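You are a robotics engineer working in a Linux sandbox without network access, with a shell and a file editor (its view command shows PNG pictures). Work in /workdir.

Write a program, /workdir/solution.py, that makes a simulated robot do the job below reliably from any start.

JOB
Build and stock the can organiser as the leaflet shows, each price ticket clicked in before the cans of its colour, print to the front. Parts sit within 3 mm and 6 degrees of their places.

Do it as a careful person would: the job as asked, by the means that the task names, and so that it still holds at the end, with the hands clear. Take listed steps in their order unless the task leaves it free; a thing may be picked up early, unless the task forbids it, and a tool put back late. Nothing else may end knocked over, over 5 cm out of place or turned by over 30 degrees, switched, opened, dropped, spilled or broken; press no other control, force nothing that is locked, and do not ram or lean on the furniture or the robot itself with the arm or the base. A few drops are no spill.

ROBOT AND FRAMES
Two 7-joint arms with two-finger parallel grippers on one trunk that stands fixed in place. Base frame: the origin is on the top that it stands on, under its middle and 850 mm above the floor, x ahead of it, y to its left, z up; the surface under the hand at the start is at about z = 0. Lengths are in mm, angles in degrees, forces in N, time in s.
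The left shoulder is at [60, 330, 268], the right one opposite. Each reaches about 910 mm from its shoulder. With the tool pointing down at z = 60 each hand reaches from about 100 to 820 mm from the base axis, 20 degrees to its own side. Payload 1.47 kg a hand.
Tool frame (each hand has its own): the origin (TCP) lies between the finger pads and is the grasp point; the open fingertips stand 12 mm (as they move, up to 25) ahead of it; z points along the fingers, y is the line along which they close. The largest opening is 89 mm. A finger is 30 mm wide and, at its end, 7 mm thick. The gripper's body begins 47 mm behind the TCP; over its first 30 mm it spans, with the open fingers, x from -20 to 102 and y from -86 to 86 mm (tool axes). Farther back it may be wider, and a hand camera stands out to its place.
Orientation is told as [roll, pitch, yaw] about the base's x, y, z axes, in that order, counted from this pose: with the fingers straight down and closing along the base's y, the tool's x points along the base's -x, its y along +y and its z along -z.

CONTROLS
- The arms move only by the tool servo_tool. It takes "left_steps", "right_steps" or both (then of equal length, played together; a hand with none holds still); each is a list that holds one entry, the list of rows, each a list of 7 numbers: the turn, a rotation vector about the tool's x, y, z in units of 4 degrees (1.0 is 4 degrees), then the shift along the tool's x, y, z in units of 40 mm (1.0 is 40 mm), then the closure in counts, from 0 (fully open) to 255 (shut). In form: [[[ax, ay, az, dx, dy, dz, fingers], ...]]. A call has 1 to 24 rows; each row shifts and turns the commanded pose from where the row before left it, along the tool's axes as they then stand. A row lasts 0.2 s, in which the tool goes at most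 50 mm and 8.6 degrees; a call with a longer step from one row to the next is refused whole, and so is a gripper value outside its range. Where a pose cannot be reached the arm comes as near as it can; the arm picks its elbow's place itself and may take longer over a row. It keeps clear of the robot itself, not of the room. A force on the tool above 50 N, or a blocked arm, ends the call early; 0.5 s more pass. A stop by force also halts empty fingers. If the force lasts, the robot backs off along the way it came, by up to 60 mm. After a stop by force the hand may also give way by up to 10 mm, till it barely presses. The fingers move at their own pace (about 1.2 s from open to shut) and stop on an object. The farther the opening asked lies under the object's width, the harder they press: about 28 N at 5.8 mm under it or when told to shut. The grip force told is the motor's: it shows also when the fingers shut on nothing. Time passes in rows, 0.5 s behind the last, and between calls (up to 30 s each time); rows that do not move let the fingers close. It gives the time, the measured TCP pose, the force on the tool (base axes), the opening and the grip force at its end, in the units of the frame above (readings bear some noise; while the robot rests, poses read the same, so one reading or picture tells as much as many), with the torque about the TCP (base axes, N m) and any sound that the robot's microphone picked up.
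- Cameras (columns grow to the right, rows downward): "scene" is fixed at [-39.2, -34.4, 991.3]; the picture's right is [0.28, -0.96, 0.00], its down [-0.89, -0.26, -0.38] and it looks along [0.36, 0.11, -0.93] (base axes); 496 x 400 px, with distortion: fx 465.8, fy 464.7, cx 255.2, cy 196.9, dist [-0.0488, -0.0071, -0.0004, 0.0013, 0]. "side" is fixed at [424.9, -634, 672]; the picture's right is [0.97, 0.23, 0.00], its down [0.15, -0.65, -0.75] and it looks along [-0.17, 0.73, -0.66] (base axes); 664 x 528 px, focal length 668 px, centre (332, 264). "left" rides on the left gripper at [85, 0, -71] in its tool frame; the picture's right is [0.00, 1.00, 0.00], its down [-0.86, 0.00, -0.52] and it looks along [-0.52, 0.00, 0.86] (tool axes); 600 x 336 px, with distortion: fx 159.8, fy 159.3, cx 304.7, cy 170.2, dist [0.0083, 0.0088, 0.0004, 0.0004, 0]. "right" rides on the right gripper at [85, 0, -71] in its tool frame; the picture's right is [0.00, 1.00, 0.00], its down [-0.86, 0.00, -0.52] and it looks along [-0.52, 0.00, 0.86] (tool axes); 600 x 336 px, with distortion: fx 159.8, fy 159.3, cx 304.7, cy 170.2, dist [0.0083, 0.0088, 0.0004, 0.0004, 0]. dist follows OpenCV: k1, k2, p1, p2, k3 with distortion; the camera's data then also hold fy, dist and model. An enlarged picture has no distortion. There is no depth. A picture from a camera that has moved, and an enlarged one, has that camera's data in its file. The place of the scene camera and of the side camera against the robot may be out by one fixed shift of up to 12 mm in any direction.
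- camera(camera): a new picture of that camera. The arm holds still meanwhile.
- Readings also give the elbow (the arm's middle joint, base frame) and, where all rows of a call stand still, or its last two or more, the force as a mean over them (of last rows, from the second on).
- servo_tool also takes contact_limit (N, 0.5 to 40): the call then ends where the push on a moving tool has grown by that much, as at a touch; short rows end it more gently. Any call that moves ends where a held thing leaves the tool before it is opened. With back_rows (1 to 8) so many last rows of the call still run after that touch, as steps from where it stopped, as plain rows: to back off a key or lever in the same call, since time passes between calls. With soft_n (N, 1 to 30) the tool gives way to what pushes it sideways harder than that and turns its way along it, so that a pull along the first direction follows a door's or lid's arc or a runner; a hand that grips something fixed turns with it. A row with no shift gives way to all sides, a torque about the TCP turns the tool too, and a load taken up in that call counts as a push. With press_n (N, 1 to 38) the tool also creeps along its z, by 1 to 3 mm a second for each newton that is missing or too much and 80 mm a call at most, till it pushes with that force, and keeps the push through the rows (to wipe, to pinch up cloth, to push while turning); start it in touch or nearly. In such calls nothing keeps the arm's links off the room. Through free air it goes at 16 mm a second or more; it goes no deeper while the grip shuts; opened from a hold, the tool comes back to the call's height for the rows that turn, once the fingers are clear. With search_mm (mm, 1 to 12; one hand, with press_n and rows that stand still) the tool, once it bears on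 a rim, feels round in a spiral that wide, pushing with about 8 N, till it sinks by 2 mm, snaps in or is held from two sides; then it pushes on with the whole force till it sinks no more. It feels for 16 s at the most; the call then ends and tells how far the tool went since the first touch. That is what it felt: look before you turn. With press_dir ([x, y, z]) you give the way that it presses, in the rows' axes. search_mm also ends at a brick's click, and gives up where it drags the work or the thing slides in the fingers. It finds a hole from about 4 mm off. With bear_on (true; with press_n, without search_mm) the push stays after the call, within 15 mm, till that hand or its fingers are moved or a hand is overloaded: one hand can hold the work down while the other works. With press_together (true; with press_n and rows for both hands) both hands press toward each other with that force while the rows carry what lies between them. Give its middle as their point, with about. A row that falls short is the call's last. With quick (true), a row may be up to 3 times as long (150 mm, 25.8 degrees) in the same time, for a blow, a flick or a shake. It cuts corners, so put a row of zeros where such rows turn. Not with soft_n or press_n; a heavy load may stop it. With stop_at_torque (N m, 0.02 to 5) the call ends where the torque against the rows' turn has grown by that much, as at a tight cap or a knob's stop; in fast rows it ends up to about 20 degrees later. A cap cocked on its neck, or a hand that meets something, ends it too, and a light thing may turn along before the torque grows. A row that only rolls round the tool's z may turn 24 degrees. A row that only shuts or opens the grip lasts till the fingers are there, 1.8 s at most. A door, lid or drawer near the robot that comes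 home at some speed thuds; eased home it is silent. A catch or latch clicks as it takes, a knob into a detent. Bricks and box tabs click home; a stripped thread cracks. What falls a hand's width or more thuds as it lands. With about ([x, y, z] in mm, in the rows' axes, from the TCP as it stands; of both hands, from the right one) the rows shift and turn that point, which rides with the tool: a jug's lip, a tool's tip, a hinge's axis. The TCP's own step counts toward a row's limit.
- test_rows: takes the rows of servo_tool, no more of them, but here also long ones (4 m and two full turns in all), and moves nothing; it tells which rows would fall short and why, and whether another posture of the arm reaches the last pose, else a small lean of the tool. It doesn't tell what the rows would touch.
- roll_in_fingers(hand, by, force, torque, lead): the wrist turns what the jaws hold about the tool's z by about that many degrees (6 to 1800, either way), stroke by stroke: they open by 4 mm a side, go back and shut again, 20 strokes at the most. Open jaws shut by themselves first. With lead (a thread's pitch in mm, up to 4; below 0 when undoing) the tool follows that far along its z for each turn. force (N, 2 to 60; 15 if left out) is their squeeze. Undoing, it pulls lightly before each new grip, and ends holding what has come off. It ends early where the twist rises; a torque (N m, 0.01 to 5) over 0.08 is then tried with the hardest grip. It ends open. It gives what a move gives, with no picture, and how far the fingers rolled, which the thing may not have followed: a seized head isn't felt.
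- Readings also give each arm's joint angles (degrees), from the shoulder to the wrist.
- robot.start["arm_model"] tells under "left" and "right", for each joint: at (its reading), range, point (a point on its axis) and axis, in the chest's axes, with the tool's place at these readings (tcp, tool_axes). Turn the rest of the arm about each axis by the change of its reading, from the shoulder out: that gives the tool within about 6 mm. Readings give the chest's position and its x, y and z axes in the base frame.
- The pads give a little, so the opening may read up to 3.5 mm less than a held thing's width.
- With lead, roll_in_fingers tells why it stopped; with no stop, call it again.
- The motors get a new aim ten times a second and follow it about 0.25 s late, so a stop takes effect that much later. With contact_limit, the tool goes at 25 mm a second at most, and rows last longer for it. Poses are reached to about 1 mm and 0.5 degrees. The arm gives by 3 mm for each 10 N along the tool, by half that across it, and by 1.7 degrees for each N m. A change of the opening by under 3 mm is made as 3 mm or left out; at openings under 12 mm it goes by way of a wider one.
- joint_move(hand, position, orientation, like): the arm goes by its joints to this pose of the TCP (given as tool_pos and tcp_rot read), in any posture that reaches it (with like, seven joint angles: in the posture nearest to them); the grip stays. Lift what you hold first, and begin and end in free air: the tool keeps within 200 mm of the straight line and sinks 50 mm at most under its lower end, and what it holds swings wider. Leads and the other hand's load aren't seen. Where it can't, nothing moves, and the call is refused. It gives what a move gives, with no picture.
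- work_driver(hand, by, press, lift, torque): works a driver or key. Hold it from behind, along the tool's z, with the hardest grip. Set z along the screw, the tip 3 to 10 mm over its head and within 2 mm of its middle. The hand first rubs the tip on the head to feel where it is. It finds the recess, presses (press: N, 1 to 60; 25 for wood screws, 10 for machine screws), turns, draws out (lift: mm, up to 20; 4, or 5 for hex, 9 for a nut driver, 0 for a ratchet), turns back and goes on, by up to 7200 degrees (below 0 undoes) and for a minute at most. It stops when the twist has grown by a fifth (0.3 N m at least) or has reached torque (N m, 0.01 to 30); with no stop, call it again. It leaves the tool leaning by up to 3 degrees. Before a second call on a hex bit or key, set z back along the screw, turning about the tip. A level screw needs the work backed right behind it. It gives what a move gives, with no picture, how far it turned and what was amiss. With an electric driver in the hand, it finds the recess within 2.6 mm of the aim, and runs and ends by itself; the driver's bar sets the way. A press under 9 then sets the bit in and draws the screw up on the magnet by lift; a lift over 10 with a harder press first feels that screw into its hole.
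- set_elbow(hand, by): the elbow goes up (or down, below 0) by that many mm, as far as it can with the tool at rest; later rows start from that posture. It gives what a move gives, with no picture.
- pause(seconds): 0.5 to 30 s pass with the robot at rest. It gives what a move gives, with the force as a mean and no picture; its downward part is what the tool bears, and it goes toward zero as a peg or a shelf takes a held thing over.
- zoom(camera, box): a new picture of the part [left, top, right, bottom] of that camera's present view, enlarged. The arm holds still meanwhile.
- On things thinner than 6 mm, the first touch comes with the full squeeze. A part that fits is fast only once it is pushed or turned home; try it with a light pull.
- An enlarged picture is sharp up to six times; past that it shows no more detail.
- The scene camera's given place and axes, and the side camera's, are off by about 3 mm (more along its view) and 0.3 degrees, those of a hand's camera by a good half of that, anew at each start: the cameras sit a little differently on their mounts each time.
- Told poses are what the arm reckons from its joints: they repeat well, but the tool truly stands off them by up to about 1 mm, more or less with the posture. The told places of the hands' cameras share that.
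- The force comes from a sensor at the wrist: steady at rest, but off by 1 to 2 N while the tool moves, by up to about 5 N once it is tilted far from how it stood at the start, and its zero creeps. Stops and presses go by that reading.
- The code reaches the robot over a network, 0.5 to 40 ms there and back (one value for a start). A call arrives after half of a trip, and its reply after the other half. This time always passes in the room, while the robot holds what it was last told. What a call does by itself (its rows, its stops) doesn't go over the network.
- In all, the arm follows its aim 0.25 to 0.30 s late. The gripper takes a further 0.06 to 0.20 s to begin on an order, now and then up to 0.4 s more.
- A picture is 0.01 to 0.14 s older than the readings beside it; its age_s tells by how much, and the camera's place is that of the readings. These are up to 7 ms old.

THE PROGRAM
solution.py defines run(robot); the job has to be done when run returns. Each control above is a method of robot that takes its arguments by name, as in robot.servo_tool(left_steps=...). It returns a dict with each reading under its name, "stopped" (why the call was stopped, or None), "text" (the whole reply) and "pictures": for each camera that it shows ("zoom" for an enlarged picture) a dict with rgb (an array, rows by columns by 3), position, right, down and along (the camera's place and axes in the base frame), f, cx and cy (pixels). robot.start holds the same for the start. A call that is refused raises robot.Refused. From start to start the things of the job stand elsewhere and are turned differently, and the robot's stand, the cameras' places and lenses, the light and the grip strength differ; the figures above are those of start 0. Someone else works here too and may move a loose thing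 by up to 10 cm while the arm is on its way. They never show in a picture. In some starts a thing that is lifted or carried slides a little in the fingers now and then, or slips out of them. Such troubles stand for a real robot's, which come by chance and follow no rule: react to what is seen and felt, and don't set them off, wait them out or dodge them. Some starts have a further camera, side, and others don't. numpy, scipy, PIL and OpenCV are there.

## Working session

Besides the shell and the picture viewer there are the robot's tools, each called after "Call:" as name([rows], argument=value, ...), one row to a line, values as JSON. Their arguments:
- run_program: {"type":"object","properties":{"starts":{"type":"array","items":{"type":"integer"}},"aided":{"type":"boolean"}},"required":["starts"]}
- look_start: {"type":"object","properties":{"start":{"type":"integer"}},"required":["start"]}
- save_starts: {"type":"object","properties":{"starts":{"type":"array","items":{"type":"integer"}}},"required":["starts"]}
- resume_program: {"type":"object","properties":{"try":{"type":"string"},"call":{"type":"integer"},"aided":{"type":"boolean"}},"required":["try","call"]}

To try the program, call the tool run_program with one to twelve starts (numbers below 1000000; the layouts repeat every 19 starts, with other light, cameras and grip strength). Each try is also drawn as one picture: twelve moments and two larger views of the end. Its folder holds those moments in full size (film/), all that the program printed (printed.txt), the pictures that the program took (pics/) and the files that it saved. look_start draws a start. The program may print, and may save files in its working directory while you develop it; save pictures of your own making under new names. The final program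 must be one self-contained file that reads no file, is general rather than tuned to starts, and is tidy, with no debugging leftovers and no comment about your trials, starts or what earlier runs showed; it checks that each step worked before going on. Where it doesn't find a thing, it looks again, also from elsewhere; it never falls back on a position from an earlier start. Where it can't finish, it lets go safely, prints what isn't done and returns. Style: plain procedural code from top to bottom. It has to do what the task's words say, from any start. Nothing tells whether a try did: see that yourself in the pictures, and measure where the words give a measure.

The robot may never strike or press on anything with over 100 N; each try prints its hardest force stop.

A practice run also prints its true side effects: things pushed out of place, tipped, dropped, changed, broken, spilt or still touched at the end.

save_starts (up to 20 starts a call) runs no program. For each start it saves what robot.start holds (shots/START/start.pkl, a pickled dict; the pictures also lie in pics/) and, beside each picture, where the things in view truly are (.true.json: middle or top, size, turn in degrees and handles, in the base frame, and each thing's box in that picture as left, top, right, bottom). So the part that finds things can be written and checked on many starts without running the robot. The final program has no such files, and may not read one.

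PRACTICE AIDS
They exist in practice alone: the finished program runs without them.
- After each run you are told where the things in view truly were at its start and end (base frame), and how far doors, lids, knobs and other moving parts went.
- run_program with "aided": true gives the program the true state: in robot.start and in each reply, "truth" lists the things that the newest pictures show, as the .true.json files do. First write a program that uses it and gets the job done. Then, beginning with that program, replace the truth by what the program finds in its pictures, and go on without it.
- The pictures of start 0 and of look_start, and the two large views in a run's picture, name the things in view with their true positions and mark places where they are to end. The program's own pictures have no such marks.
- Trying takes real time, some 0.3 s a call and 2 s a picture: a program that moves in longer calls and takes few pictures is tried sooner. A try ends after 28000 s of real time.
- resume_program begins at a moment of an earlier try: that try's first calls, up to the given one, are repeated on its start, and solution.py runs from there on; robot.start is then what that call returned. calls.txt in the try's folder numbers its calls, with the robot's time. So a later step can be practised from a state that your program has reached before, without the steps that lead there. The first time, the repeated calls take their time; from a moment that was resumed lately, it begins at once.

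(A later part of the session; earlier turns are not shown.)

```bash
cd /workdir && cat src/e_job.py
```

```text
# ---------------------------------------------------------------------------------------------
# Finding the things

def new_part(kind, colour, pose):
    return SimpleNamespace(kind=kind, colour=colour, pose=pose, step=None, misses=0, stuck=0)


def move_base(cell, pose):
    """Note a new pose of the base, and of all that stands in it."""
    for part in cell.parts:
        if part.step is not None:
            part.pose = pose @ inverse(cell.base) @ part.pose
    cell.base = pose


def views_over(cell, point, size, height=330, ahead=30):
    """Views from above of a place, one after the other, each from elsewhere."""
    hands = [hand for hand in HANDS if not cell.held[other(hand)]]
    for hand in sorted(hands, key=lambda name: np.linalg.norm(point - SHOULDERS[name])):
        for side in (0, 180, 90, -90):
            poses = [upright(*point[:2], height, side + yaw) @ shift(ahead + x) @ DOWN
                     for yaw in (0, 30, -30) for x in (0, -30, 40)]
            if hover(cell, hand, poses):
                yield hand, look(cell, hand, shift(*point), size)


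def find_rack(cell):
    """Find the rack with the plates. It also tells where the furniture stands."""
    slots = [(kind, colour, upright(x, y, 0, yaw)) for kind, colour, x, y, yaw in RACK_SLOTS]
    edges = np.concatenate([carried(slot, top_edges(kind, colour)) for kind, colour, slot in slots])
    middle = np.array([330, 380, CARRIER_TOP])
    for camera in ("right", "left", "scene"):
        view = look(cell, camera, shift(*middle), (420, 600, 60))
        for pose, _ in search(view, edges, middle, 200, np.arange(-12, 13, 2), 2):
            parts = [new_part(kind, colour, pose @ slot) for kind, colour, slot in slots]
            move, share = fit_parts(covered_by(view, parts), pose, parts)
            log(cell, "rack", camera, move @ pose, share)  # DEV
            if share > 0.5:
                cell.parts += [new_part(part.kind, part.colour, move @ part.pose) for part in parts]
                cell.carriers["rack"] = move @ pose @ shift(z=-CARRIER_TOP)
                cell.anchor = cell.carriers["rack"][:3, 3]
                return
    raise RuntimeError("the rack with the plates was not found")


def spot_base(cell, view, middle, radius):
    """Look for the base in one view, however it is turned. Returns whether it was there."""
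    slots = [edge_points(transform(slot, rectangle(*SLOT_SIZE)), "black", 4) for slot in empty_slots(cell)]
    built = [part for part in cell.parts if part.step is not None]
    tops = [carried(seat_pose(np.eye(4), part.step), top_edges(part.kind, part.colour))
            for part in built if part.kind != "can"]
    edges = np.concatenate([edge_points(rectangle(*BASE_SIZE[:2]), "black", 8)] + slots + tops)
    fits = []
    for pose, _ in search(view, edges, middle, radius, np.arange(0, 360, 2), 3):
        moved = [imagine(part, pose=seat_pose(pose, part.step)) for part in built]
        fits.append(fit_base(cell, covered_by(view, moved), pose))
    pose, share = max(fits, key=lambda fit: fit[1])
    log(cell, "base spotted", pose, [fit[1] for fit in fits])  # DEV
    if share > 0.55:
        move_base(cell, pose)
    return share > 0.55


def find_base(cell):
    middle = cell.anchor + (-20, -250, 0) if cell.base is None else cell.base[:3, 3] * (1, 1, 0)
    middle, size = middle + (0, 0, BASE_SIZE[2]), (400, 400, 0)
    if not spot_base(cell, look(cell, cell.active, shift(*middle), size), middle, 150):
        if not any(spot_base(cell, view, middle, 170) for _, view in views_over(cell, middle, size)):
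            raise RuntimeError("the base was not found")


def calibrate(cell, hand):
    """Learn how a hand's camera sits on its mount, from two views of the base."""
    views, yaws = [], np.arange(0, 360, 30)
    for _ in range(4):
        poses = [upright(*cell.base[:2, 3], 200, yaw) @ shift(out) @ DOWN for yaw in yaws for out in (20, -20)]
        if not hover(cell, hand, poses):
            break
        view = look(cell, hand, cell.base, (*BASE_SIZE[:2], 0))
        pose, share = fit_base(cell, view, cell.base, (9, 3, 1.2))
        log(cell, "calibration view", hand, pose, share)  # DEV
        if share < 0.6 or views and apart(pose, cell.base)[0] > 8:
            views = []
            find_base(cell)
            continue
        move_base(cell, pose)
        views.append(view)
        if len(views) == 2:
            cell.corrections[hand] = camera_correction(views, cell.base, empty_slots(cell))
            log(cell, "correction", cell.corrections[hand][:3, 3], apart(np.eye(4), cell.corrections[hand])[1])  # DEV
            return
        now = yaw_of(tool_pose(cell, hand) @ DOWN)
        yaws = [yaw for yaw in range(0, 360, 30) if abs(wrapped(yaw - now)) > 110]


def missing(cell, kind):
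    """The colours of the parts of a kind whose whereabouts are not known."""
    colours = [step[1] for step in LEAFLET if step[0] == kind]
    for part in cell.parts:
        if part.kind == kind:
            colours.remove(part.colour)
    return colours


def confirm(cell, hand, part):
    """Zoom in on a place where a can or ticket seems to stand, and note it if one does."""
    width, _, height = SIZES[part.kind]
    if not is_clear(cell, part):
        return
    view = look(cell, hand, part.pose, (width + 20, width + 20, height))
    if part.kind == "can":
        part.pose, score = fit_can(view, part.pose)
        found, colour = score > 0.26, can_colour(view, part.pose)
    else:
        move, score = fit_parts(view, part.pose, [part])
        part.pose = move @ part.pose
        found, colour = score > 0.55, ticket_colour(view, part.pose)
    log(cell, "  confirm", part.kind, part.colour, part.pose, score, colour, getattr(view, "note", None))  # DEV
    if found and is_clear(cell, part) and colour in missing(cell, part.kind) and part.colour in (colour, None):
        cell.parts.append(new_part(part.kind, colour, part.pose))


def find_stock(cell):
    """Find the cans and tickets whose whereabouts are not known."""
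    middle = cell.anchor + TRAY_FROM_RACK + (0, 0, CARRIER_TOP)
    row = middle + (TICKET_ROW, 0, 0)
    for hand, view in views_over(cell, middle + (0, 0, 50), (270, 270, 0)):
        for pose, score in search(view, rim_edges(RIM_RADII[::2]), middle, 220, count=10, grain=1.5, lines=True):
            if missing(cell, "can") and score > 0.3:
                confirm(cell, hand, new_part("can", None, pose))
        for colour in missing(cell, "ticket"):
            # The shadow of another ticket can pass for the black one, so that is looked for last.
            if colour == "black" and len(missing(cell, "ticket")) > 1:
                continue
            in_row = [part.pose @ shift(side * TICKET_PITCH) for part in cell.parts for side in (1, -1)
                      if part.kind == "ticket" and part.step is None and colour == "black"]
            spotted = search(view, top_edges("ticket", colour), row, 130, np.arange(-180, 0, 4), 3)
            for pose in in_row + [pose for pose, _ in spotted]:
                if colour in missing(cell, "ticket"):
                    confirm(cell, hand, new_part("ticket", colour, pose))
        if len(cell.parts) == len(LEAFLET):
            tickets = np.array([part.pose for part in cell.parts if part.kind == "ticket"])
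            x, y = np.median(tickets[:, :2, 3], 0)
            cell.carriers["tray"] = upright(x, y, 0, np.median(yaw_of(tickets)) + 90) @ shift(-TICKET_ROW)
            return
    raise RuntimeError("not all cans and tickets were found")


def survey(cell):
    """Find all the things of the job, and calibrate both hand cameras."""
    raised = cell.aim["right"].copy()
    raised[[0, 2], 3] = 380, 370
    servo(cell, "right", (raised, 45))
    find_rack(cell)
    cell.rest = {hand: rest_posture(cell, hand) for hand in HANDS}
    find_base(cell)
    calibrate(cell, "right")
    find_stock(cell)
    calibrate(cell, "left")


def follow_carrier(cell, view, part, radius=0):
    """Note how the rack or the tray that a part came in has moved, by what still stands in it."""
    name = "rack" if part.kind in PLATES else "tray"
    carrier = cell.carriers[name]
    group = [item for item in cell.parts if item.step is None and is_over(carrier, middle_of(item))]
    members = [item for item in group if item.kind != "can" and stands(item)]
    if not members or not is_over(carrier, middle_of(part)):
        return
    middle = shift(*np.mean([item.pose[:2, 3] for item in members], 0), CARRIER_TOP)
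    move, share = fit_parts(view, middle, members)
    if share < 0.6 and radius:
        tops = [carried(levelled(inverse(middle) @ item.pose), top_edges(item.kind, item.colour))
                for item in members]
        (pose, _), = search(view, np.concatenate(tops), middle[:3, 3], radius, range(-60, 61, 2))
        moved = [new_part(item.kind, item.colour, pose @ inverse(middle) @ item.pose) for item in members]
        move, share = fit_parts(covered_by(imagine(view, covers=[]), moved), pose, moved)
        move = move @ pose @ inverse(middle)
    log(cell, "  carrier", apart(move @ middle, middle), share, verbose=not radius)  # DEV
    if share > 0.5:
        for item in [item for item in group if item is not part] + [part]:
            item.pose = move @ item.pose
        cell.vacated = [(kind, move @ slot if is_over(carrier, slot[:3, 3]) else slot)
                        for kind, slot in cell.vacated]
        cell.carriers[name] = move @ carrier


def find_again(cell, part, last=None):
    """Look from several sides for a part that has gone from its place, or fell on its way from there."""
    log(cell, "LOST", part.kind, part.colour, part.pose, last, cell.heard)  # DEV
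    cell.parts = [item for item in cell.parts if item is not part]
    if last is None:
        for _, view in islice(views_over(cell, part.pose[:3, 3], (440, 440, 60)), 1):
            follow_carrier(cell, view, part, 130)
    first = part.pose[:2, 3]
    last = first if last is None else last[:2]
    places = list(np.linspace(last, first, int(np.ceil(np.linalg.norm(last - first) / 150)) + 1))
    everywhere = product(np.linspace(110, cell.anchor[0] + 190, 4), cell.anchor[1] + np.linspace(100, -650, 6))
    spot, level, height = (spot_can, 110, 330) if part.kind == "can" else (spot_part, CARRIER_TOP, 240)
    for place in places + sorted(everywhere, key=lambda other_place: np.linalg.norm(other_place - last)):
        middle = np.r_[place, level]
        views = [view for _, view in islice(views_over(cell, middle, (260, 260, 40), height, -30), 4)]
        pose = spot(cell, views, part, middle) if len(views) > 1 else None
        if pose is not None:
            part.pose = pose
            cell.parts.append(part)
            return
    raise RuntimeError(f"a {part.colour} {part.kind} was not found again")


def measure_part(view, part):
    """Where a view shows a part that is about where it should be, or None."""
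    if part.kind == "can":
        pose, share = fit_can(view, part.pose)
        view.share = share  # DEV
        return pose if share > 0.28 else None
    if not stands(part):
        pose, share = fit_freely([view], part, part.pose, (2.5, 1.2), (1, 1, 1, 0.5, 0.5, 0.5))
        view.share = share  # DEV
        return pose if share > 0.45 else None
    # A plate may lean either way in its slot.
    fits = [fit_freely([view], part, levelled(part.pose) @ turn("x", lean), (5, 2.5, 1.2), (9, 9, 0, 3, 0, 9))
            for lean in ((0,) if part.kind == "ticket" else (0, 4.5, -4.5))]
    pose, share = fits[0] if fits[0][1] > 0.9 else max(fits, key=lambda fit: fit[1])
    view.share = share  # DEV
    return pose if share > (0.55 if apart(pose, part.pose)[0] < 6 else 0.85) else None


def see_part(cell, part):
    """Measure a part afresh from above. Returns whether it is still about where it was."""
    width, _, height = SIZES[part.kind]
    depth = 150 if "stop" in part.kind and stands(part) and part.step is None else 60
    view = look(cell, cell.active, part.pose, (width + 30, depth, height))
    if part.kind in PLATES and stands(part) and part.step is None:
        follow_carrier(cell, view, part)
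    pose = measure_part(view, part)
    log(cell, "  seen", pose, view.share, pose is not None and apart(pose, part.pose), pose is not None and tilt_of(pose), truth(cell, part, pose))  # DEV
    if pose is None:
        return False
    part.pose = pose
    if part.kind == "ticket" and shows_print(view, pose) not in (facing(view, pose) > 0, None):
        part.pose = pose @ turn("z", 180)
        log(cell, "PRINT FLIPPED")  # DEV
    return True


def see_load(cell, hand):
    """Measure how a part that is pinched by two edges sits in the fingers, since it may have swung there."""
    held, tool = cell.held[hand], tool_pose(cell, hand)
    part, pinch = held.part, tool @ shift(z=fingertip(held.width) - 4)
    view = look(imagine(cell, parts=[]), hand, part.pose @ shift(z=-20), np.add(SIZES[part.kind], (20, 60, 30)))
    fits = []
    for angle in sorted(range(-60, 61, 10), key=abs):
        swung = imagine(part, pose=pinch @ turn("y", angle) @ inverse(pinch) @ part.pose)
        move, share = fit_parts(view, pinch, [swung], (4, 0.5, 2, 1, 6, 2))
        fits.append((move @ swung.pose, share - 0.1 * bool(angle)))
    pose, share = max(fits, key=lambda fit: fit[1])
    log(cell, "  in hand", apart(pose, part.pose), share, "was", truth(cell, part), "now", truth(cell, part, pose), tilt_of(part.pose), tilt_of(pose), [fit[1] for fit in fits])  # DEV
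    if share > 0.55:
        part.pose, held.in_hand = pose, inverse(tool) @ pose


def see_base(cell):
    """Measure the base afresh from above. Returns whether it is still about where it was."""
    view = look(cell, cell.active, cell.base, (*BASE_SIZE[:2], 60))
    pose, share = fit_base(cell, view, cell.base)
    log(cell, "  base", pose, "moved", apart(pose, cell.base), share, verbose=share > 0.6)  # DEV
    if share > 0.45:
        move_base(cell, pose)
    return share > 0.45


# ---------------------------------------------------------------------------------------------
# Handling one part

def shut_on(cell, hand, width):
    """Shut the fingers. Returns whether they have met something of this width."""
    # The fingertips advance as they close, so they go all the way only once they have met it.
    for gap in (width - 9, 0):
        set_fingers(cell, hand, gap)
        log(cell, "  grip", reading(cell, hand, "finger_gap"), reading(cell, hand, "contact_force"), verbose=True)  # DEV
        if abs(reading(cell, hand, "finger_gap") - width) > (2.5 if width < 9 else 4):
            return False
    return True


def come_down(cell, hand, goal, clear, beyond):
    """Come down to a pose, feeling the way over the last stretch and a little beyond.

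    Returns how far short of the pose that ended, or None if the arm could not follow.
    """
    way = way_in(goal)
    near = shift(*way * clear) @ goal
    height = max(cell.aim[hand][2, 3] - near[2, 3], 0)
< truncated lines 297-455 >
...im or has slid down in the fingers.
        if above > 2.5 and (above < 7.5 or is_caught(cell, hand)):
            press_down(cell, hand, 3, press_n=10)
        elif above > 2.5 and "sank" not in press_down(cell, hand, 2, press_n=12, search_mm=4):
            if holds(cell, hand) and "snap" not in cell.heard and not is_caught(cell, hand):
                rise(cell, hand, 14)
                continue
        return holds(cell, hand)
    return False


def click_home(cell, hand):
    """Press the held ticket down until it clicks, or at least holds against a light pull."""
    for force in (14, 22, 32):
        if "snap" not in cell.heard and holds(cell, hand):
            press_down(cell, hand, 5, press_n=force)
    if "snap" in cell.heard or not holds(cell, hand):
        return "snap" in cell.heard
    servo(cell, hand, (shift(z=0.5) @ tool_pose(cell, hand), 3))
    return servo(cell, hand, (shift(z=5) @ cell.aim[hand], 0.5), contact_limit=3) is not None


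def insert(cell, hand, seat, click):
    """Lower the held part into a place. Returns whether it went home."""
    goal = seat @ inverse(cell.held[hand].in_hand)
    cell.heard = []
    if cell.held[hand].part.kind == "can":
        above = come_down(cell, hand, goal, 100, 12)
        log(cell, "  down", above, reading(cell, hand, "contact_force"), cell.heard)  # DEV
        return above is not None and above < SAG + 5 and holds(cell, hand)
    return find_slot(cell, hand, goal) and (not click or click_home(cell, hand))


def deliver(cell, step, stopover, fallen):
    """Carry the held part to its seat, or to a stopover, and put it in. Returns False if it slips out."""
    part, misses = cell.held[cell.active].part, 0
    for _ in range(9):
        hand, held, seat = cell.active, cell.held[cell.active], seat_pose(cell.base, step)
        if not holds(cell, hand):
            return False
        if part.kind != "can" and held.width > 9 and (fallen or misses):
            see_load(cell, hand)
        # A fallen can is first stood on the tray, where it can be measured and taken from above.
        unknown = fallen and part.kind == "can" and stopover is None
        plan = None if unknown else plan_delivery(cell, hand, held, seat if stopover is None else stopover)
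        if plan is None or misses == 2:
            slots = stopovers(cell, part, seat) if in_reach(cell, part, seat) else free_slots(cell, part)
            slots = (slot for slot in slots if plan_delivery(cell, hand, held, slot))
            stopover, misses = next(slots, None) if tilt_of(held.in_hand @ DOWN) < 50 else None, 0
            log(cell, "NO DELIVERY", stopover)  # DEV
            if stopover is None and plan is None:
                hand_over(cell, seat)
        elif not arrive(cell, hand, plan.posture):
            continue
        elif stopover is None and not see_base(cell):
            find_base(cell)
        else:
            look(cell, hand, part.pose, (90, 90, 50)) if "truth" in cell.readings else None  # DEV
            log(cell, "  load", truth(cell, part))  # DEV
            over = cell.aim[hand]
            seat = (seat_pose(cell.base, step) if stopover is None else stopover) @ turn("z", plan.spin)
            if insert(cell, hand, seat, click=part.kind == "ticket" and stopover is None):
                let_go(cell, hand)
                part.pose, part.step = seat, step if stopover is None else None
                return True
            if not holds(cell, hand):
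                let_go(cell, hand)
                return False
            rise(cell, hand, over[2, 3] - cell.aim[hand][2, 3])
            misses += 1
    raise RuntimeError(f"the {part.kind} does not go into its place")


# ---------------------------------------------------------------------------------------------
# The job

def misfit(cell, part, pose):
    """How far the middle of a part at this pose is from where it belongs."""
    middle = shift(z=SIZES[part.kind][2] / 2)
    return apart(pose @ middle, seat_pose(cell.base, part.step) @ middle)[0]


def overhang(cell, part, pose):
    """How far the top of a plate at this pose stands behind its slot, or before it."""
    top = transform(pose, [(0, 0, SIZES[part.kind][2])])
    return transform(inverse(seat_pose(cell.base, part.step)), top)[0, 1]


def is_off(cell, part, pose, limit=1.6):
    """Whether a can stands too far aside, or a plate leans in its slot."""
    if part.kind == "can":
        return misfit(cell, part, pose) > limit
    return part.kind in PLATES and abs(overhang(cell, part, pose)) > 1.45 * limit


def look_from_behind(cell, part):
    """Bring a camera over a part in the organiser, from where the cans hide least. Returns whether it did."""
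    poses = [upright(*part.pose[:2, 3], 250, yaw_of(cell.base) + yaw) @ shift(30) @ DOWN
             for yaw in range(105, 256, 25)]
    return any(hover(cell, hand, poses) for hand in active_first(cell))


def move_can(cell, part):
    """Move a can over to the middle of its place. Returns whether a hand could get at it."""
    plan = plan_transfer(cell, part, part.pose)
    if plan and grip(cell, plan):
        pose = upright(*seat_pose(cell.base, part.step)[:3, 3], yaw_of(part.pose))
        servo(cell, plan.hand, (shift(z=2) @ cell.aim[plan.hand], 2))
        come_down(cell, plan.hand, pose @ inverse(cell.held[plan.hand].in_hand), 2, 5)
        let_go(cell, plan.hand)
        part.pose = pose
    return plan is not None


def push_upright(cell, part):
    """Push a leaning plate upright with the side of the fingers. Returns whether a hand could get at it."""
    seat, gap, stroke, height = seat_pose(cell.base, part.step), 16, 11, 70
    away = seat[:3, 1] * np.sign(overhang(cell, part, part.pose))
    top = shift(*away * (FINGER_WIDTH / 2 + 2 + stroke)) @ seat @ shift(z=SIZES[part.kind][2] - 10)
    for lean, hand in product((0, 25, -25), active_first(cell)):
        tools = np.array([top @ turn("zy", (spin, lean)) @ DOWN @ shift(z=-fingertip(gap)) for spin in (90, -90)])
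        if hover(cell, hand, tools[room_for(obstacles(cell, part), tools, gap) > 1], height):
            break
    else:
        return False
    over = cell.aim[hand]
    beside = shift(z=-height) @ over
    set_fingers(cell, hand, gap)
    above = come_down(cell, hand, beside, 16, 0)
    if above is not None and above < 4:
        servo(cell, hand, (shift(*away * -stroke) @ beside, 1), contact_limit=5)
        log(cell, "  pushed", (tool_pose(cell, hand) - beside)[:3, 3], reading(cell, hand, "contact_force"))  # DEV
        servo(cell, hand, (beside, 3))
    rise(cell, hand, over[2, 3] - cell.aim[hand][2, 3])
    part.pose = seat
    return look_from_behind(cell, part)


def settle(cell, part):
    """Check a part that has been put in, and right it if need be. One that is out of its place is loose again."""
    stocked = any(item.kind == "can" and item.step is not None for item in cell.parts)
    for tries_left in (3, 2, 1, 0):
        # Once there are cans, they may hide a plate or a ticket.
        if not see_part(cell, part) and (part.kind == "can" or not stocked):
            if not see_base(cell):
                find_base(cell)
            find_again(cell, part, part.pose[:3, 3])
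        log(cell, "  check", inverse(seat_pose(cell.base, part.step)) @ part.pose, misfit(cell, part, part.pose), overhang(cell, part, part.pose))  # DEV
        backwards = part.kind == "ticket" and apart(part.pose, seat_pose(cell.base, part.step))[1] > 90
        if misfit(cell, part, part.pose) > 7 or backwards or not stands(part):
            log(cell, "OUT OF ITS PLACE")  # DEV
            part.step = None
            return
        if not tries_left or not is_off(cell, part, part.pose):
            return
        log(cell, "RIGHTING", part.step)  # DEV
        righting = move_can if part.kind == "can" else push_upright
        if not righting(cell, part):
            return


def inspect(cell, kinds):
    """Look the organiser over from two sides, and see to the parts of these kinds that seem to be off."""
    parts = [part for part in cell.parts if part.step is not None and part.kind in kinds]
    measured = []
    for _, view in islice(views_over(cell, cell.base[:3, 3], (230, 230, 111), 270), 2):
        pose, share = fit_base(cell, view, cell.base)
        if share > 0.45:
            move_base(cell, pose)
            measured.append([measure_part(view, part) for part in parts])
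            log(cell, "inspect", share, [pose is not None and (misfit if part.kind == "can" else overhang)(cell, part, pose) for part, pose in zip(parts, measured[-1])])  # DEV
    for part, poses in zip(parts, zip(*measured)):
        off = [is_off(cell, part, pose) for pose in poses if pose is not None]
        if (all(off) or any(off) and part.kind in PLATES) and look_from_behind(cell, part):
            log(cell, "suspect", part.step)  # DEV
            settle(cell, part)


def make_room(cell):
    """Slide the base, by the foot of a plate in it, to where the hands can reach all of its places."""
    handles = [part for part in cell.parts if part.step is not None and part.kind in ("tall stop", "divider")]
    goal = cell.base[0, 3] + (best_slide(cell) if handles else 0)
    # The best handle is pulled square to its face, on a line through the middle of the base.
    handles.sort(key=lambda part: abs(part.pose[1, 3] - cell.base[1, 3]) + 100 * abs(part.pose[0, 0]))
    for handle in handles[:2] * 2:
        slide = goal - cell.base[0, 3]
        if abs(slide) < 8 or handle.step is None:
            continue
        plan = plan_transfer(cell, handle, shift(slide) @ levelled(handle.pose), deeper=SIZES[handle.kind][2] - 47)
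        if plan and grip(cell, plan):
            hand, start, before = plan.hand, tool_pose(cell, plan.hand), handle.pose
            servo(cell, hand, (shift(slide + 8 * np.sign(slide)) @ cell.aim[hand], 2), contact_limit=38)
            log(cell, "  slid", tool_pose(cell, hand)[:3, 3] - start[:3, 3], reading(cell, hand, "contact_force"))  # DEV
            servo(cell, hand, (shift(-7 * np.sign(slide)) @ cell.aim[hand], 2))
            move = shift(*(tool_pose(cell, hand) - start)[:2, 3])
            let_go(cell, hand)
            handle.pose = before
            move_base(cell, move @ cell.base)
            if not see_base(cell):
                find_base(cell)
            settle(cell, handle)


def try_step(cell, step):
    """Fetch a part and put it in, or get as far with that as the parts allow."""
    kind, colour = LEAFLET[step][:2]
    plan = plan_step(cell, step)
    if kind in PLATES and (not plan or plan.cost > 22 and stands(plan.part)):
        make_room(cell)
        plan = plan_step(cell, step)
    if not plan and not any(cell.failed.values()):
        raise RuntimeError(f"no hand can bring a {colour} {kind} to its place")
    if not plan:
        cell.failed = {hand: [] for hand in HANDS}
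        return
    part = plan.part
    log(cell, step, part.kind, part.colour, plan.hand, "lean", plan.lean, "cost", plan.cost, plan.stopover)  # DEV
    if plan.stroke:
        drag(cell, plan)
    if plan.stroke or not grip(cell, plan):
        return
    origin, fallen = part.pose, not stands(part)
    if not fallen and all(apart(origin, slot)[0] > 20 for _, slot in cell.vacated):
        cell.vacated.append((kind, levelled(origin)))
    rise(cell, plan.hand, carry_height(cell, part))
    if not deliver(cell, step, plan.stopover, fallen):
        log(cell, "SLIPPED OUT", cell.heard)  # DEV
        last = part.pose[:3, 3]
        cell.held, part.pose = dict.fromkeys(HANDS), origin
        if fallen or np.linalg.norm((last - origin[:3, 3])[:2]) > 20:
            find_again(cell, part, last)
        # A can that falls on the organiser may knock its plates askew.
        if kind == "can" and np.linalg.norm((last - cell.base[:3, 3])[:2]) < 170:
            inspect(cell, PLATES)
    elif part.step is not None:
        settle(cell, part)


def open_steps(cell):
    done = [part.step for part in cell.parts]
    return [step for step in range(len(LEAFLET)) if step not in done]


def build(cell, end):
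    """Do the leaflet's steps before this one, each until its part sits in its place."""
    tries = [0] * end
    while min(open_steps(cell), default=end) < end:
        step = open_steps(cell)[0]
        tries[step] += 1
        if tries[step] > 16:
            raise RuntimeError(f"the {LEAFLET[step][0]} could not be put in")
        try_step(cell, step)


def do_job(cell):
    """Put the plates in and look them over, then the same with the cans and tickets."""
    build(cell, sum(kind in PLATES for kind, *_ in LEAFLET))
    make_room(cell)
    inspect(cell, PLATES)
    build(cell, len(LEAFLET))
    inspect(cell, ("can", "tall stop"))
    build(cell, len(LEAFLET))


def set_down(cell):
    """Put what a hand still holds back where it came from, or else on what is below it."""
    hand, held = cell.active, cell.held[cell.active]
    if held and holds(cell, hand):
        plans = (plan_delivery(cell, hand, held, slot) for slot in free_slots(cell, held.part))
        over_rack = postures(hand, upright(*cell.anchor[:2] - (0, 130 * (hand == "right")), 230) @ DOWN)
        for posture in [plan.posture for plan in plans if plan] + list(over_rack[:4]):
            if arrive(cell, hand, posture):
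                break
        servo(cell, hand, (shift(z=-cell.aim[hand][2, 3]) @ cell.aim[hand], 4), contact_limit=5)
        let_go(cell, hand)
    cell.held = dict.fromkeys(HANDS)


def report(cell):
    crooked = [part.step for part in cell.parts
               if part.step is not None and is_off(cell, part, part.pose, TOLERANCE)]
    undone = [f"{LEAFLET[step][1]} {LEAFLET[step][0]}" for step in sorted(open_steps(cell) + crooked)]
    print("Not in place: " + ", ".join(undone) if undone else "The organiser is built and stocked.")


def new_cell(robot):
    """All that is known about the robot and its surroundings."""
    cell = SimpleNamespace(robot=robot, readings=dict(robot.start), heard=[], active="right", rest={},
                           held=dict.fromkeys(HANDS), counts=dict.fromkeys(HANDS, 0), corrections={},
                           failed={hand: [] for hand in HANDS}, margins=MARGINS[0],
                           anchor=None, carriers={}, base=None, parts=[], vacated=[])
    cell.aim = {hand: tool_pose(cell, hand) for hand in HANDS}
    cell.mounts = {hand: inverse(cell.aim[hand]) @ camera_pose(robot.start["pictures"][hand]) for hand in HANDS}
    return cell


def run(robot):
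    cell = new_cell(robot)
    try:
        survey(cell)
        do_job(cell)
    except Exception as trouble:
        log(cell, "TROUBLE", __import__("traceback").format_exc())  # DEV
        print("Stopped:", trouble)
        set_down(cell)
    for hand in cell.rest:
        if np.abs(joints_of(cell, hand) - cell.rest[hand]).max() > 5:
            travel(cell, hand, cell.rest[hand])
    report(cell)
    log(cell, "end", _time.time() - _T0)  # DEV
```

```bash
cd /workdir && sed -n 290,460p src/e_job.py
```

```text
    """Come down to a pose, feeling the way over the last stretch and a little beyond.

    Returns how far short of the pose that ended, or None if the arm could not follow.
    """
    way = way_in(goal)
    near = shift(*way * clear) @ goal
    height = max(cell.aim[hand][2, 3] - near[2, 3], 0)
    caution = {} if cell.margins == MARGINS[0] else {"contact_limit": 15}
    stopped = (servo(cell, hand, (shift(z=height) @ near, 20), (near, 35), **caution)
               or servo(cell, hand, (shift(*way * -beyond) @ goal, 4), contact_limit=7))
    if not stopped and apart(tool_pose(cell, hand), cell.aim[hand])[0] > 3 + beyond:
        log(cell, "FELL SHORT", tool_pose(cell, hand), cell.aim[hand])  # DEV
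        return None
    return (tool_pose(cell, hand) - goal)[:3, 3] @ way


def rise(cell, hand, height, way=(0, 0, 1)):
    start = cell.aim[hand]
    clear = shift(*np.multiply(way, 14)) @ start
    return servo(cell, hand, (clear, 7), (shift(z=height - 14) @ clear, 35))


def press_down(cell, hand, rows, **options):
    down = tool_pose(cell, hand)[:3, :3].T @ (0, 0, -1)
    stopped = servo_rows(cell, hand, np.zeros((rows, 6)), press_dir=down.tolist(), **options)
    cell.aim[hand] = tool_pose(cell, hand)
    log(cell, "   pressed", options, cell.aim[hand][:3, 3], reading(cell, hand, "contact_force"), cell.heard)  # DEV
    return stopped or ""


def approach(cell, plan, gap):
    """Bring a hand over a part and measure that afresh. Returns whether the plan still fits it."""
    part, before = plan.part, plan.part.pose
    take_turn(cell, plan.hand)
    set_fingers(cell, plan.hand, gap)
    if not arrive(cell, plan.hand, plan.posture):
        return False
    # A fallen part has just been seen from several sides, and may be hidden from this one.
    if not see_part(cell, part) and stands(part):
        if part.step is None:
            find_again(cell, part)
        else:
            find_base(cell)
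        return False
    if part.kind == "can":
        plan.grasp = turn("z", yaw_of(before) - yaw_of(part.pose)) @ plan.grasp
    return part.kind == "can" or apart(before, part.pose)[1] < 15


def drag(cell, plan):
    """Push or draw a fallen part along with the shut fingertips, and see where it lies then."""
    hand, part, press = plan.hand, plan.part, plan.stroke.press
    if not approach(cell, plan, 0):
        return
    over, before = cell.aim[hand], middle_of(part)
    goal = grasp_frame(part) @ plan.grasp if press else shift(z=-carry_height(cell, part)) @ over
    above = come_down(cell, hand, goal, 30, 15 if press else 0)
    start = tool_pose(cell, hand)
    log(cell, "  on the part", above, reading(cell, hand, "contact_force"))  # DEV
    if above is not None and above < 20 and press:
        press_down(cell, hand, 5, press_n=press, bear_on=True)
        for pose in [shift(*spot) @ cell.aim[hand] for spot in plan.stroke.path[1:]]:
            if np.linalg.norm(reading(cell, hand, "contact_force")[:2]) < press:
                servo(cell, hand, (pose, 2), press_n=press, press_dir=(-start[2, :3]).tolist(), bear_on=True)
    elif above is not None and above < 2:
        servo(cell, hand, (shift(*plan.stroke.path[-1]) @ cell.aim[hand], 4), contact_limit=5)
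    end = cell.aim[hand] = tool_pose(cell, hand)
    log(cell, "  dragged", (end - start)[:3, 3], reading(cell, hand, "contact_force"))  # DEV
    rise(cell, hand, over[2, 3] - end[2, 3])
    servo(cell, hand, (over, 35))
    find_again(cell, part, before + (end - start)[:3, 3])
    part.misses = 0
    if np.linalg.norm(middle_of(part) - before) < 10:
        cell.failed[hand] += list(postures(hand, over))
        part.stuck += 1


def grip(cell, plan):
    """Take hold of a part. Returns whether the fingers have it."""
    hand, part, width = plan.hand, plan.part, grip_width(plan.part.kind, plan.grasp)
    if not approach(cell, plan, open_gap(width)):
        return False
    over, goal = cell.aim[hand], grasp_frame(part) @ plan.grasp
    # To pinch a fallen part by its edges, the fingertips first feel for the ground beside it.
    by_edges = width > 9 and part.kind != "can" and not stands(part)
    above = come_down(cell, hand, goal, 36, 6 * by_edges)
    log(cell, "  reached", above, reading(cell, hand, "contact_force"), verbose=stands(part))  # DEV
    if above is not None and above < 3:
        if by_edges:
            servo(cell, hand, (shift(*way_in(goal) * 1.2) @ tool_pose(cell, hand), 3))
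        if shut_on(cell, hand, width):
            missed = (inverse(goal) @ tool_pose(cell, hand))[:3, 3] * (1, 0, 1)
            cell.held[hand], part.misses = held_part(part, plan.grasp @ shift(*missed)), 0
            return True
    log(cell, "GRIP FAILED", above, tool_pose(cell, hand), reading(cell, hand, "finger_gap"))  # DEV
    set_fingers(cell, hand, open_gap(width))
    rise(cell, hand, over[2, 3] - cell.aim[hand][2, 3], way_in(goal))
    part.misses += 1
    if not stands(part) or part.misses > 2 and part.step is None:
        cell.failed[hand] += list(postures(hand, over))
        find_again(cell, part, middle_of(part))
    elif above is None:
        cell.failed[hand].append(plan.posture)
    return False


def let_go(cell, hand):
    """Take the weight off the hand, open it, and rise."""
    held = cell.held[hand]
    if reading(cell, hand, "contact_force")[2] > 1.5:
        eased = cell.aim[hand].copy()
        eased[2, 3] = tool_pose(cell, hand)[2, 3] + 0.5
        servo(cell, hand, (eased, 5))
    log(cell, "  let go", reading(cell, hand, "contact_force"), verbose=True)  # DEV
    set_fingers(cell, hand, release_gap(held.width))
    cell.held[hand] = None
    rise(cell, hand, carry_height(cell, held.part))


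def hand_over(cell, seat):
    """Pass the held part to the other hand, which takes it by a better grasp."""
    giver, taker = active_first(cell)
    held, plan = cell.held[giver], plan_hand_over(cell, seat)
    if plan is None:
        raise RuntimeError(f"no hand can bring the {held.part.kind} to its place")
    taking = held_part(held.part, plan.grasp)
    set_fingers(cell, taker, open_gap(taking.width))
    offered = plan.pose @ inverse(held.in_hand)
    if not arrive(cell, giver, plan.postures[giver]) or servo(cell, giver, (offered, 20)):
        return
    goal = held.part.pose @ plan.grasp
    if holds(cell, giver) and arrive(cell, taker, plan.postures[taker]):
        if not servo(cell, taker, (goal @ shift(z=-40), 15)):
            servo(cell, taker, (goal, 4), contact_limit=7)
        log(cell, "  taker", (inverse(goal) @ tool_pose(cell, taker))[:3, 3], truth(cell, held.part))  # DEV
        if apart(tool_pose(cell, taker), goal)[0] < 3 and shut_on(cell, taker, taking.width):
            cell.held, cell.active = {giver: None, taker: taking}, taker
        empty = other(cell.active)
        set_fingers(cell, empty, release_gap(held.width) if empty == giver else open_gap(taking.width))
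        servo(cell, empty, (cell.aim[empty] @ shift(z=-30), 7), (cell.aim[empty] @ shift(z=-70), 20))
        log(cell, "HANDED OVER", cell.active == taker)  # DEV
    take_turn(cell, cell.active)


def is_caught(cell, hand):
    """Feel whether the tabs of the held part are in their slots: there they cannot be moved aside."""
    held, start = cell.held[hand], cell.aim[hand].copy()
    aside = (start @ held.in_hand)[:3, 0 if held.part.kind == "divider" else 1] * (7, 7, 0)
    start[2, 3] = tool_pose(cell, hand)[2, 3] + 2.5
    servo(cell, hand, (start, 5))
    caught = servo(cell, hand, (shift(*aside) @ start, 1), contact_limit=4) is not None
    log(cell, "  caught", caught, tool_pose(cell, hand)[:3, 3] - start[:3, 3], reading(cell, hand, "contact_force"))  # DEV
    servo(cell, hand, (start, 5), (shift(z=-2.5) @ start, 3))
    return caught


def find_slot(cell, hand, goal):
    """Bring the tabs of the held part into their slots, feeling for them if need be."""
    along = unit((goal @ cell.held[hand].in_hand)[:3, 0] * (1, 1, 0))
    for offset in (0, 5, -5, 10, -10):
        aim = shift(*along * offset) @ goal
        above = come_down(cell, hand, aim, TAB_DEPTH + SAG + 6, 12)
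        log(cell, "  down", above, offset, reading(cell, hand, "contact_force"), cell.heard)  # DEV
        if above is None or not holds(cell, hand):
            return False
        # A part that stops too high either stands on the rim or has slid down in the fingers.
        if above > 2.5 and (above < 7.5 or is_caught(cell, hand)):
            press_down(cell, hand, 3, press_n=10)
        elif above > 2.5 and "sank" not in press_down(cell, hand, 2, press_n=12, search_mm=4):
            if holds(cell, hand) and "snap" not in cell.heard and not is_caught(cell, hand):
                rise(cell, hand, 14)
```

```bash
cd /workdir && sed -n 1,330p src/b_plan.py
```

```text
# ---------------------------------------------------------------------------------------------
# Planning

def other(hand):
    return "left" if hand == "right" else "right"


def active_first(cell):
    return cell.active, other(cell.active)


def imagine(record, **changes):
    return SimpleNamespace(**{**vars(record), **changes})


def with_moved(cell, part, pose):
    """The cell and a part in it as they would be, were that part at this pose."""
    moved = imagine(part, pose=pose)
    return imagine(cell, parts=[moved if item is part else item for item in cell.parts]), moved


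def travel_time(a, b):
    change = np.abs(a - b)
    return (change.max(-1) + 0.15 * change.sum(-1)) / 60


def detours(hand, start, goal, seed):
    """Postures over two others and round the way between them, nearest first. Higher seeds stray farther."""
    rng = np.random.default_rng(seed)
    share, spread = rng.uniform((0, 4 + 6 * seed), (1, 35), (400, 1, 2)).transpose(2, 0, 1)
    stops = start + share * (goal - start) + spread * rng.normal(size=(400, 7))
    for end in (start, goal):
        raised = np.array([shift(z=z) for z in (40, 90, 150)]) @ link_frames(hand, end)[0, 7]
        stops = np.r_[stops, follow(hand, [end] * 3, raised, 8)[0]]
    stops = stops[in_range(stops) & (link_frames(hand, stops)[:, 7, 2, 2] < -0.5)]
    return stops[np.argsort(travel_time(start, stops) + travel_time(stops, goal))]


def route(cell, hand, start, goal):
    """Postures to pass on the way to the goal, each reached by a straight joint move, or None."""
    held = cell.held[hand]
    blocks = obstacles(cell, held and held.part, spread=12)
    idle = arm_as_balls(cell, other(hand), joints_of(cell, other(hand)))
    load = load_balls(held.part.kind, held.in_hand) if held else ()
    balls = np.array([*tool_balls(round(float(reading(cell, hand, "finger_gap")))), *load])

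    def spare(joints):
        tools = link_frames(hand, joints)[:, 7]
        return np.c_[tool_gaps(blocks, tools, balls) - 8, arm_gaps(blocks, hand, joints, idle, load) - 15]

    def free(a, b):
        joints = np.linspace(a, b, int(np.abs(a - b).max() / 3) + 3)
        allowed = np.minimum(spare(joints[[0, -1]]).min(0), 0) - 2
        return all((spare(some) > allowed).all() for some in (joints[1::5], joints))

    if free(start, goal):
        return [goal]
    from_start, to_goal = [], []
    for seed in range(4):
        stops = detours(hand, start, goal, seed)
        for stop in stops[spare(stops).min(1) > 8][:120]:
            first, second = free(start, stop), free(stop, goal)
            if first and second:
                return [stop, goal]
            from_start += [stop] * first
            to_goal += [stop] * second
        for a, b in sorted(product(from_start, to_goal), key=lambda pair: travel_time(*pair))[:120]:
            if free(a, b):
                return [a, b, goal]
    return None


def stances(blocks, hand, idle, pose, offset):
    """Postures this far off a pose from which the servo can go straight to it, with costs."""
    top = joints = postures(hand, shift(*offset) @ pose)
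    fine, cost = np.ones(len(top), bool), np.zeros(len(top))
    for rest in np.linspace(offset, 0, int(np.ceil(np.linalg.norm(offset) / 45)) + 1):
        if not fine.any():
            return top[:0], cost[:0]
        joints, reached, agility = follow(hand, joints, shift(*rest) @ pose, 3)
        room = arm_gaps(blocks, hand, joints, idle).min(1)
        fine &= reached & in_range(joints) & (room > 6) & (agility > 0.06)
        margin = np.minimum(joints - JOINT_LOW, JOINT_HIGH - joints).min(1)
        cost = np.maximum(cost, np.maximum(45 - room, 0) ** 2 / 150 + np.maximum(0.2 - agility, 0) * 40
                          + np.maximum(8 - margin, 0) / 4 + np.abs(joints[:, [2, 4]]).sum(1) / 90)
    return top[fine], cost[fine]


def rest_posture(cell, hand):
    """A high posture as far out as there is room, with the bulge of the shoulder turned to the back."""
    blocks = obstacles(cell)
    joints = np.array([(85, -8, heading - 85, 85, 0, 95, -130) for heading in range(-25, 30, 5)], float)
    frames = link_frames(hand, joints)
    room = np.minimum(gaps(blocks, *link_balls(hand, frames, range(2, 6))),
                      tool_gaps(blocks, frames[:, 7], tool_balls(FULL_GAP))).min(1)
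    return joints[np.argmax(np.minimum(room, 50))]


def grasp(kind, spin, lean):
    """The tool's pose in the part's frame, leaning about the line along which the fingers close."""
    if kind == "ticket":
        # By its two ends, and a little to the front, where the dividers leave room.
        hold = upright(0, -4, SIZES[kind][2] + 2, spin + 90)
    else:
        hold = upright(0, 0, SIZES[kind][2] - 14, spin)
    return hold @ turn("y", lean) @ DOWN @ shift(z=-10)


def leans(kind):
    sizes = (7, 10, 14, 20, 30) if kind == "ticket" else (15, 30, 45)
    return [0] + [side * size for size in sizes for side in (1, -1)]


def by_fingertips(pose, lean, gap):
    """The tool's pose when its fingertips just reach a pose: with their foremost corner, if it leans."""
    back = fingertip(gap) + 4 * np.tan(np.radians(abs(lean))) + 0.4
    return pose @ turn("y", lean) @ shift(np.sign(lean) * (FINGER_WIDTH / 2 - 4), 0, -back)


def can_grasps():
    """Every way to hold a can by its sides, each with a cost."""
    found = [(grasp("can", spin, 0), 0) for spin in range(0, 360, 90)]
    places = product((25, 40, 55, 70, 85), (45, 65, 90, 115, 135), (1, -1))
    for (z, lean, side), roll, spin, back in product(places, (0, 15, -15, 30, -30), (0, 180), (8, 16)):
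        tool = upright(0, 0, z, roll + spin) @ turn("y", side * lean) @ DOWN @ shift(z=-back)
        found.append((tool, abs(z - 55) / 10 + abs(roll) / 8 + back / 3))
    return found


def plate_grasps(kind):
    """Every way to hold a plate or ticket, each with a cost: by its faces from any side, or by two edges."""
    width, thickness, height = SIZES[kind]
    found = [(grasp(kind, spin, lean), abs(lean) / 5 + spin % 180 / 20)
             for lean in leans(kind) for spin in range(0, 360, 90 if "stop" in kind else 180)]
    sides = ([(x, height - 14, 0) for x in {0, *TABS[kind]}] + [(x, 0, 180) for x in TABS[kind]]
             + [(side * (width / 2 - 14), height / 2, side * 90) for side in (1, -1)])
    for (x, z, side), lean, spin, back in product(sides, (0, 25, -25, 45, -45), (0, 180), (10, 21)):
        tool = shift(x, 0, z) @ turn("y", side + lean) @ turn("z", spin) @ DOWN @ shift(z=-back)
        found.append((tool, abs(lean) / 5 + back / 3))
    pinches = [(height - spans(kind)[2] / 2, spin) for spin in (0, 180)]
    pinches += product((3, 15, height - 12), (90, -90)) if width < FULL_GAP else ()
    for (z, spin), face, lean, depth in product(pinches, (90, -90), (0, 15, -15, 35, -35), (thickness / 2, 10)):
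        tips = shift(z=z) @ turn("x", face) @ turn("z", spin) @ shift(z=depth)
        span = grip_width(kind, tips)
        found.append((by_fingertips(tips, lean, span), abs(lean) / depth + 12 - depth / 2 + max(span - 75, 0)))
    return found


@lru_cache(None)
def all_grasps(kind):
    """The grasps that leave room between a part and the palm, each with a cost."""
    found = can_grasps() if kind == "can" else plate_grasps(kind)
    palm = tool_balls(FULL_GAP)[tool_balls(FULL_GAP)[:, 2] < -50]
    body = part_block(SimpleNamespace(kind=kind, pose=shift()))
    room = tool_gaps([body], np.array([tool for tool, _ in found]), palm)[:, 0]
    return [option for option, free in zip(found, room) if free > 3]


def spans(kind):
    """The sizes of a part through its middle, with the tab if it has one there."""
    return np.add(SIZES[kind], (0, 0, TAB_DEPTH * (0 in TABS[kind])))


def grip_width(kind, tool):
    """How wide a part is between the fingers, given the tool's pose in its frame."""
    return spans(kind)[np.argmax(np.abs(tool[:3, 1]))]


def open_gap(width):
    return min(width + (18 if width < 9 else 11), FULL_GAP)


def release_gap(width):
    return min(width + (12 if width < 9 else 6), FULL_GAP)


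def held_part(part, tool):
    return SimpleNamespace(part=part, in_hand=inverse(tool), width=grip_width(part.kind, tool))


def stands(part):
    return tilt_of(part.pose) < 8


def middle_of(part):
    return transform(part.pose, [(0, 0, SIZES[part.kind][2] / 2)])[0]


def laid_flat(part):
    """The pose of a fallen plate or ticket, were it turned about its middle until it lay flat."""
    up, middle = (0, 0, np.copysign(1, part.pose[2, 1])), shift(*middle_of(part))
    slant = Rotation.align_vectors([up], [part.pose[:3, 1]])[0].as_rotvec(degrees=True)
    return middle @ nudge([0, 0, 0, *slant]) @ inverse(middle) @ part.pose


def grasp_frame(part):
    """A part that nearly stands straight, or nearly lies flat, is taken as if it did so exactly."""
    if stands(part):
        return levelled(part.pose)
    return laid_flat(part) if apart(part.pose, laid_flat(part))[1] < 5 else part.pose


def carry_height(cell, part):
    """How far a part is lifted to pass over everything between its two places."""
    tallest = max(SIZES[item.kind][2] for item in cell.parts
                  if item.kind != "can" or part.kind in ("can", "ticket"))
    return tallest + SAG + 4 + (0 if part.kind == "can" else TAB_DEPTH)


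def spins_of(kind):
    return np.arange(0, 360, 3.75 if kind == "can" else 180)


def way_in(tools):
    """The steepest direction from which the open fingers can slide over a part."""
    closing = tools[..., :3, 1]
    return unit((0, 0, 1) - closing * closing[..., 2:])


def room_for(blocks, tools, gap, distances=(0, 12, 30, 60)):
    """The room that the open hand has at these distances on its way in to each of the poses."""
    poses = np.tile(tools, (len(distances), 1, 1, 1))
    poses[..., :3, 3] += np.multiply.outer(distances, way_in(tools))
    return tool_gaps(blocks, poses.reshape(-1, 4, 4), tool_balls(gap)).min(1).reshape(-1, len(tools)).min(0)


def grips_alone(cell, part, tool):
    """Whether the fingers would shut on this part alone, where it has fallen against another or another on it."""
    others = [part_block(item) for item in cell.parts
              if item is not part and part.kind != "can" and not (stands(item) and stands(part))]
    return (tool_gaps(others, (grasp_frame(part) @ tool)[None], tool_balls(grip_width(part.kind, tool))) > 3).all()


def untried(cell, hand, joints):
    """Which of these postures are unlike those that have failed."""
    failed = np.reshape(cell.failed[hand], (-1, 7))
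    return (np.abs(joints[:, None] - failed).max(2) > 12).all(1)


def stances_over(cell, hand, part, tool, room):
    """Postures over a pose of the tool that have not failed before: rows of joint angles and cost."""
    idle = arm_as_balls(cell, other(hand), cell.rest[other(hand)])
    joints, cost = stances(obstacles(cell, part), hand, idle, tool, (0, 0, carry_height(cell, part)))
    return np.c_[joints, cost + max(9 - room, 0) ** 2 / 5][untried(cell, hand, joints)]


def stations(cell, hand, part, tools, gap, wanted=()):
    """Ways to stand over these poses of the tool, one for each spin of a part: spin, posture and cost."""
    spins, room = spins_of(part.kind), room_for(obstacles(cell, part), tools, gap)
    chosen, found = [], []
    for i in np.argsort(-room):
        distinct = all(abs(wrapped(spins[i] - spin)) > 25 for spin in chosen)
        if room[i] > np.clip(room.max() - 1, -1, 1.5) and (distinct or spins[i] % 180 in wanted):
            chosen.append(spins[i])
            found += [(spins[i], *row) for row in stances_over(cell, hand, part, tools[i], room[i])]
    return np.reshape(found, (-1, 9))


def turning_cost(kind, angles):
    """A ticket has to face the front, a can had better, and a plate is the same on both faces."""
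    half_round, otherwise = {"ticket": (1e6, 1e6), "can": (10, 20)}.get(kind, (0, 1e6))
    return np.select([angles % 360 == 0, angles % 180 == 0], [0, half_round], otherwise)


def new_plan(part, hand, tool, posture, cost):
    return SimpleNamespace(part=part, hand=hand, grasp=tool, posture=posture, cost=cost,
                           stroke=None, stopover=None)


def plan_transfer(cell, part, seat, deeper=0):
    """Choose the hand, the grasp and the posture for taking a part that is to go to a pose, or None."""
    best = None
    for lean in leans(part.kind):
        grasps = shift(z=-deeper) @ np.array([grasp(part.kind, spin, lean) for spin in spins_of(part.kind)])
        width = grip_width(part.kind, grasps[0])
        for hand in active_first(cell):
            effort = abs(lean) / 5 + (hand != cell.active) * 3
            if best and best.cost < effort + 9 or not all(grips_alone(cell, part, tool) for tool in grasps[:2]):
                continue
            puts = stations(cell, hand, part, seat @ grasps, release_gap(width))
            if not len(puts):
                continue
            picks = stations(cell, hand, part, grasp_frame(part) @ grasps, open_gap(width), puts[:, 0] % 180)
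            if not len(picks):
                continue
            cost = (effort + turning_cost(part.kind, picks[:, None, 0] - puts[:, 0])
                    + (picks[:, 8] + travel_time(joints_of(cell, hand), picks[:, 1:8]))[:, None]
                    + puts[:, 8] + travel_time(picks[:, None, 1:8], puts[:, 1:8]))
            i, j = np.unravel_index(np.argmin(cost), cost.shape)
            if cost[i, j] < (best.cost if best else 1e3):
                tool = shift(z=-deeper) @ grasp(part.kind, picks[i, 0], lean)
                best = new_plan(part, hand, tool, picks[i, 1:8], cost[i, j])
                best.lean, best.put, best.spin = lean, puts[j, 1:8], picks[i, 0] - puts[j, 0]  # DEV
    return best


def plan_delivery(cell, hand, held, seat):
    """The spin that a held part will have at a pose, the posture over it and the cost, or None."""
    kind = held.part.kind
    tools = np.array([seat @ turn("z", spin) @ inverse(held.in_hand) for spin in spins_of(kind)])
    if tilt_of(tools[0] @ DOWN) > 50:
        return None
    puts = stations(cell, hand, held.part, tools, release_gap(held.width), wanted=[0])
    cost = puts[:, 8] + turning_cost(kind, puts[:, 0]) + travel_time(joints_of(cell, hand), puts[:, 1:8])
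    if not len(puts) or cost.min() > 1e3:
        return None
    best = puts[np.argmin(cost)]
    return SimpleNamespace(spin=best[0], posture=best[1:8], cost=cost.min())


def in_reach(cell, part, seat):
    """Whether any hand could put a part into a seat, once it held it from the top."""
    return any(plan_delivery(cell, hand, held_part(part, grasp(part.kind, spin, lean)), seat)
               for lean in leans(part.kind) for hand in HANDS for spin in (0, 180))


def hands_clear(kind, giving, taking):
    """Whether one hand can take a part by one grasp while the other holds it by another."""
    def gap(a, b):
        return (cdist(transform(giving, a[:, :3]), transform(taking, b[:, :3])) - a[:, 3:] - b[:, 3]).min()

    fingers = tool_balls(release_gap(grip_width(kind, giving))), tool_balls(open_gap(grip_width(kind, taking)))
    return gap(*fingers) > 4 and gap(body_balls(FULL_GAP), body_balls(50)) > 29


@lru_cache(None)
def relay_grasps(kind):
    """The grasps from the top, and the grasps from which a part can be passed on to one of those."""
```

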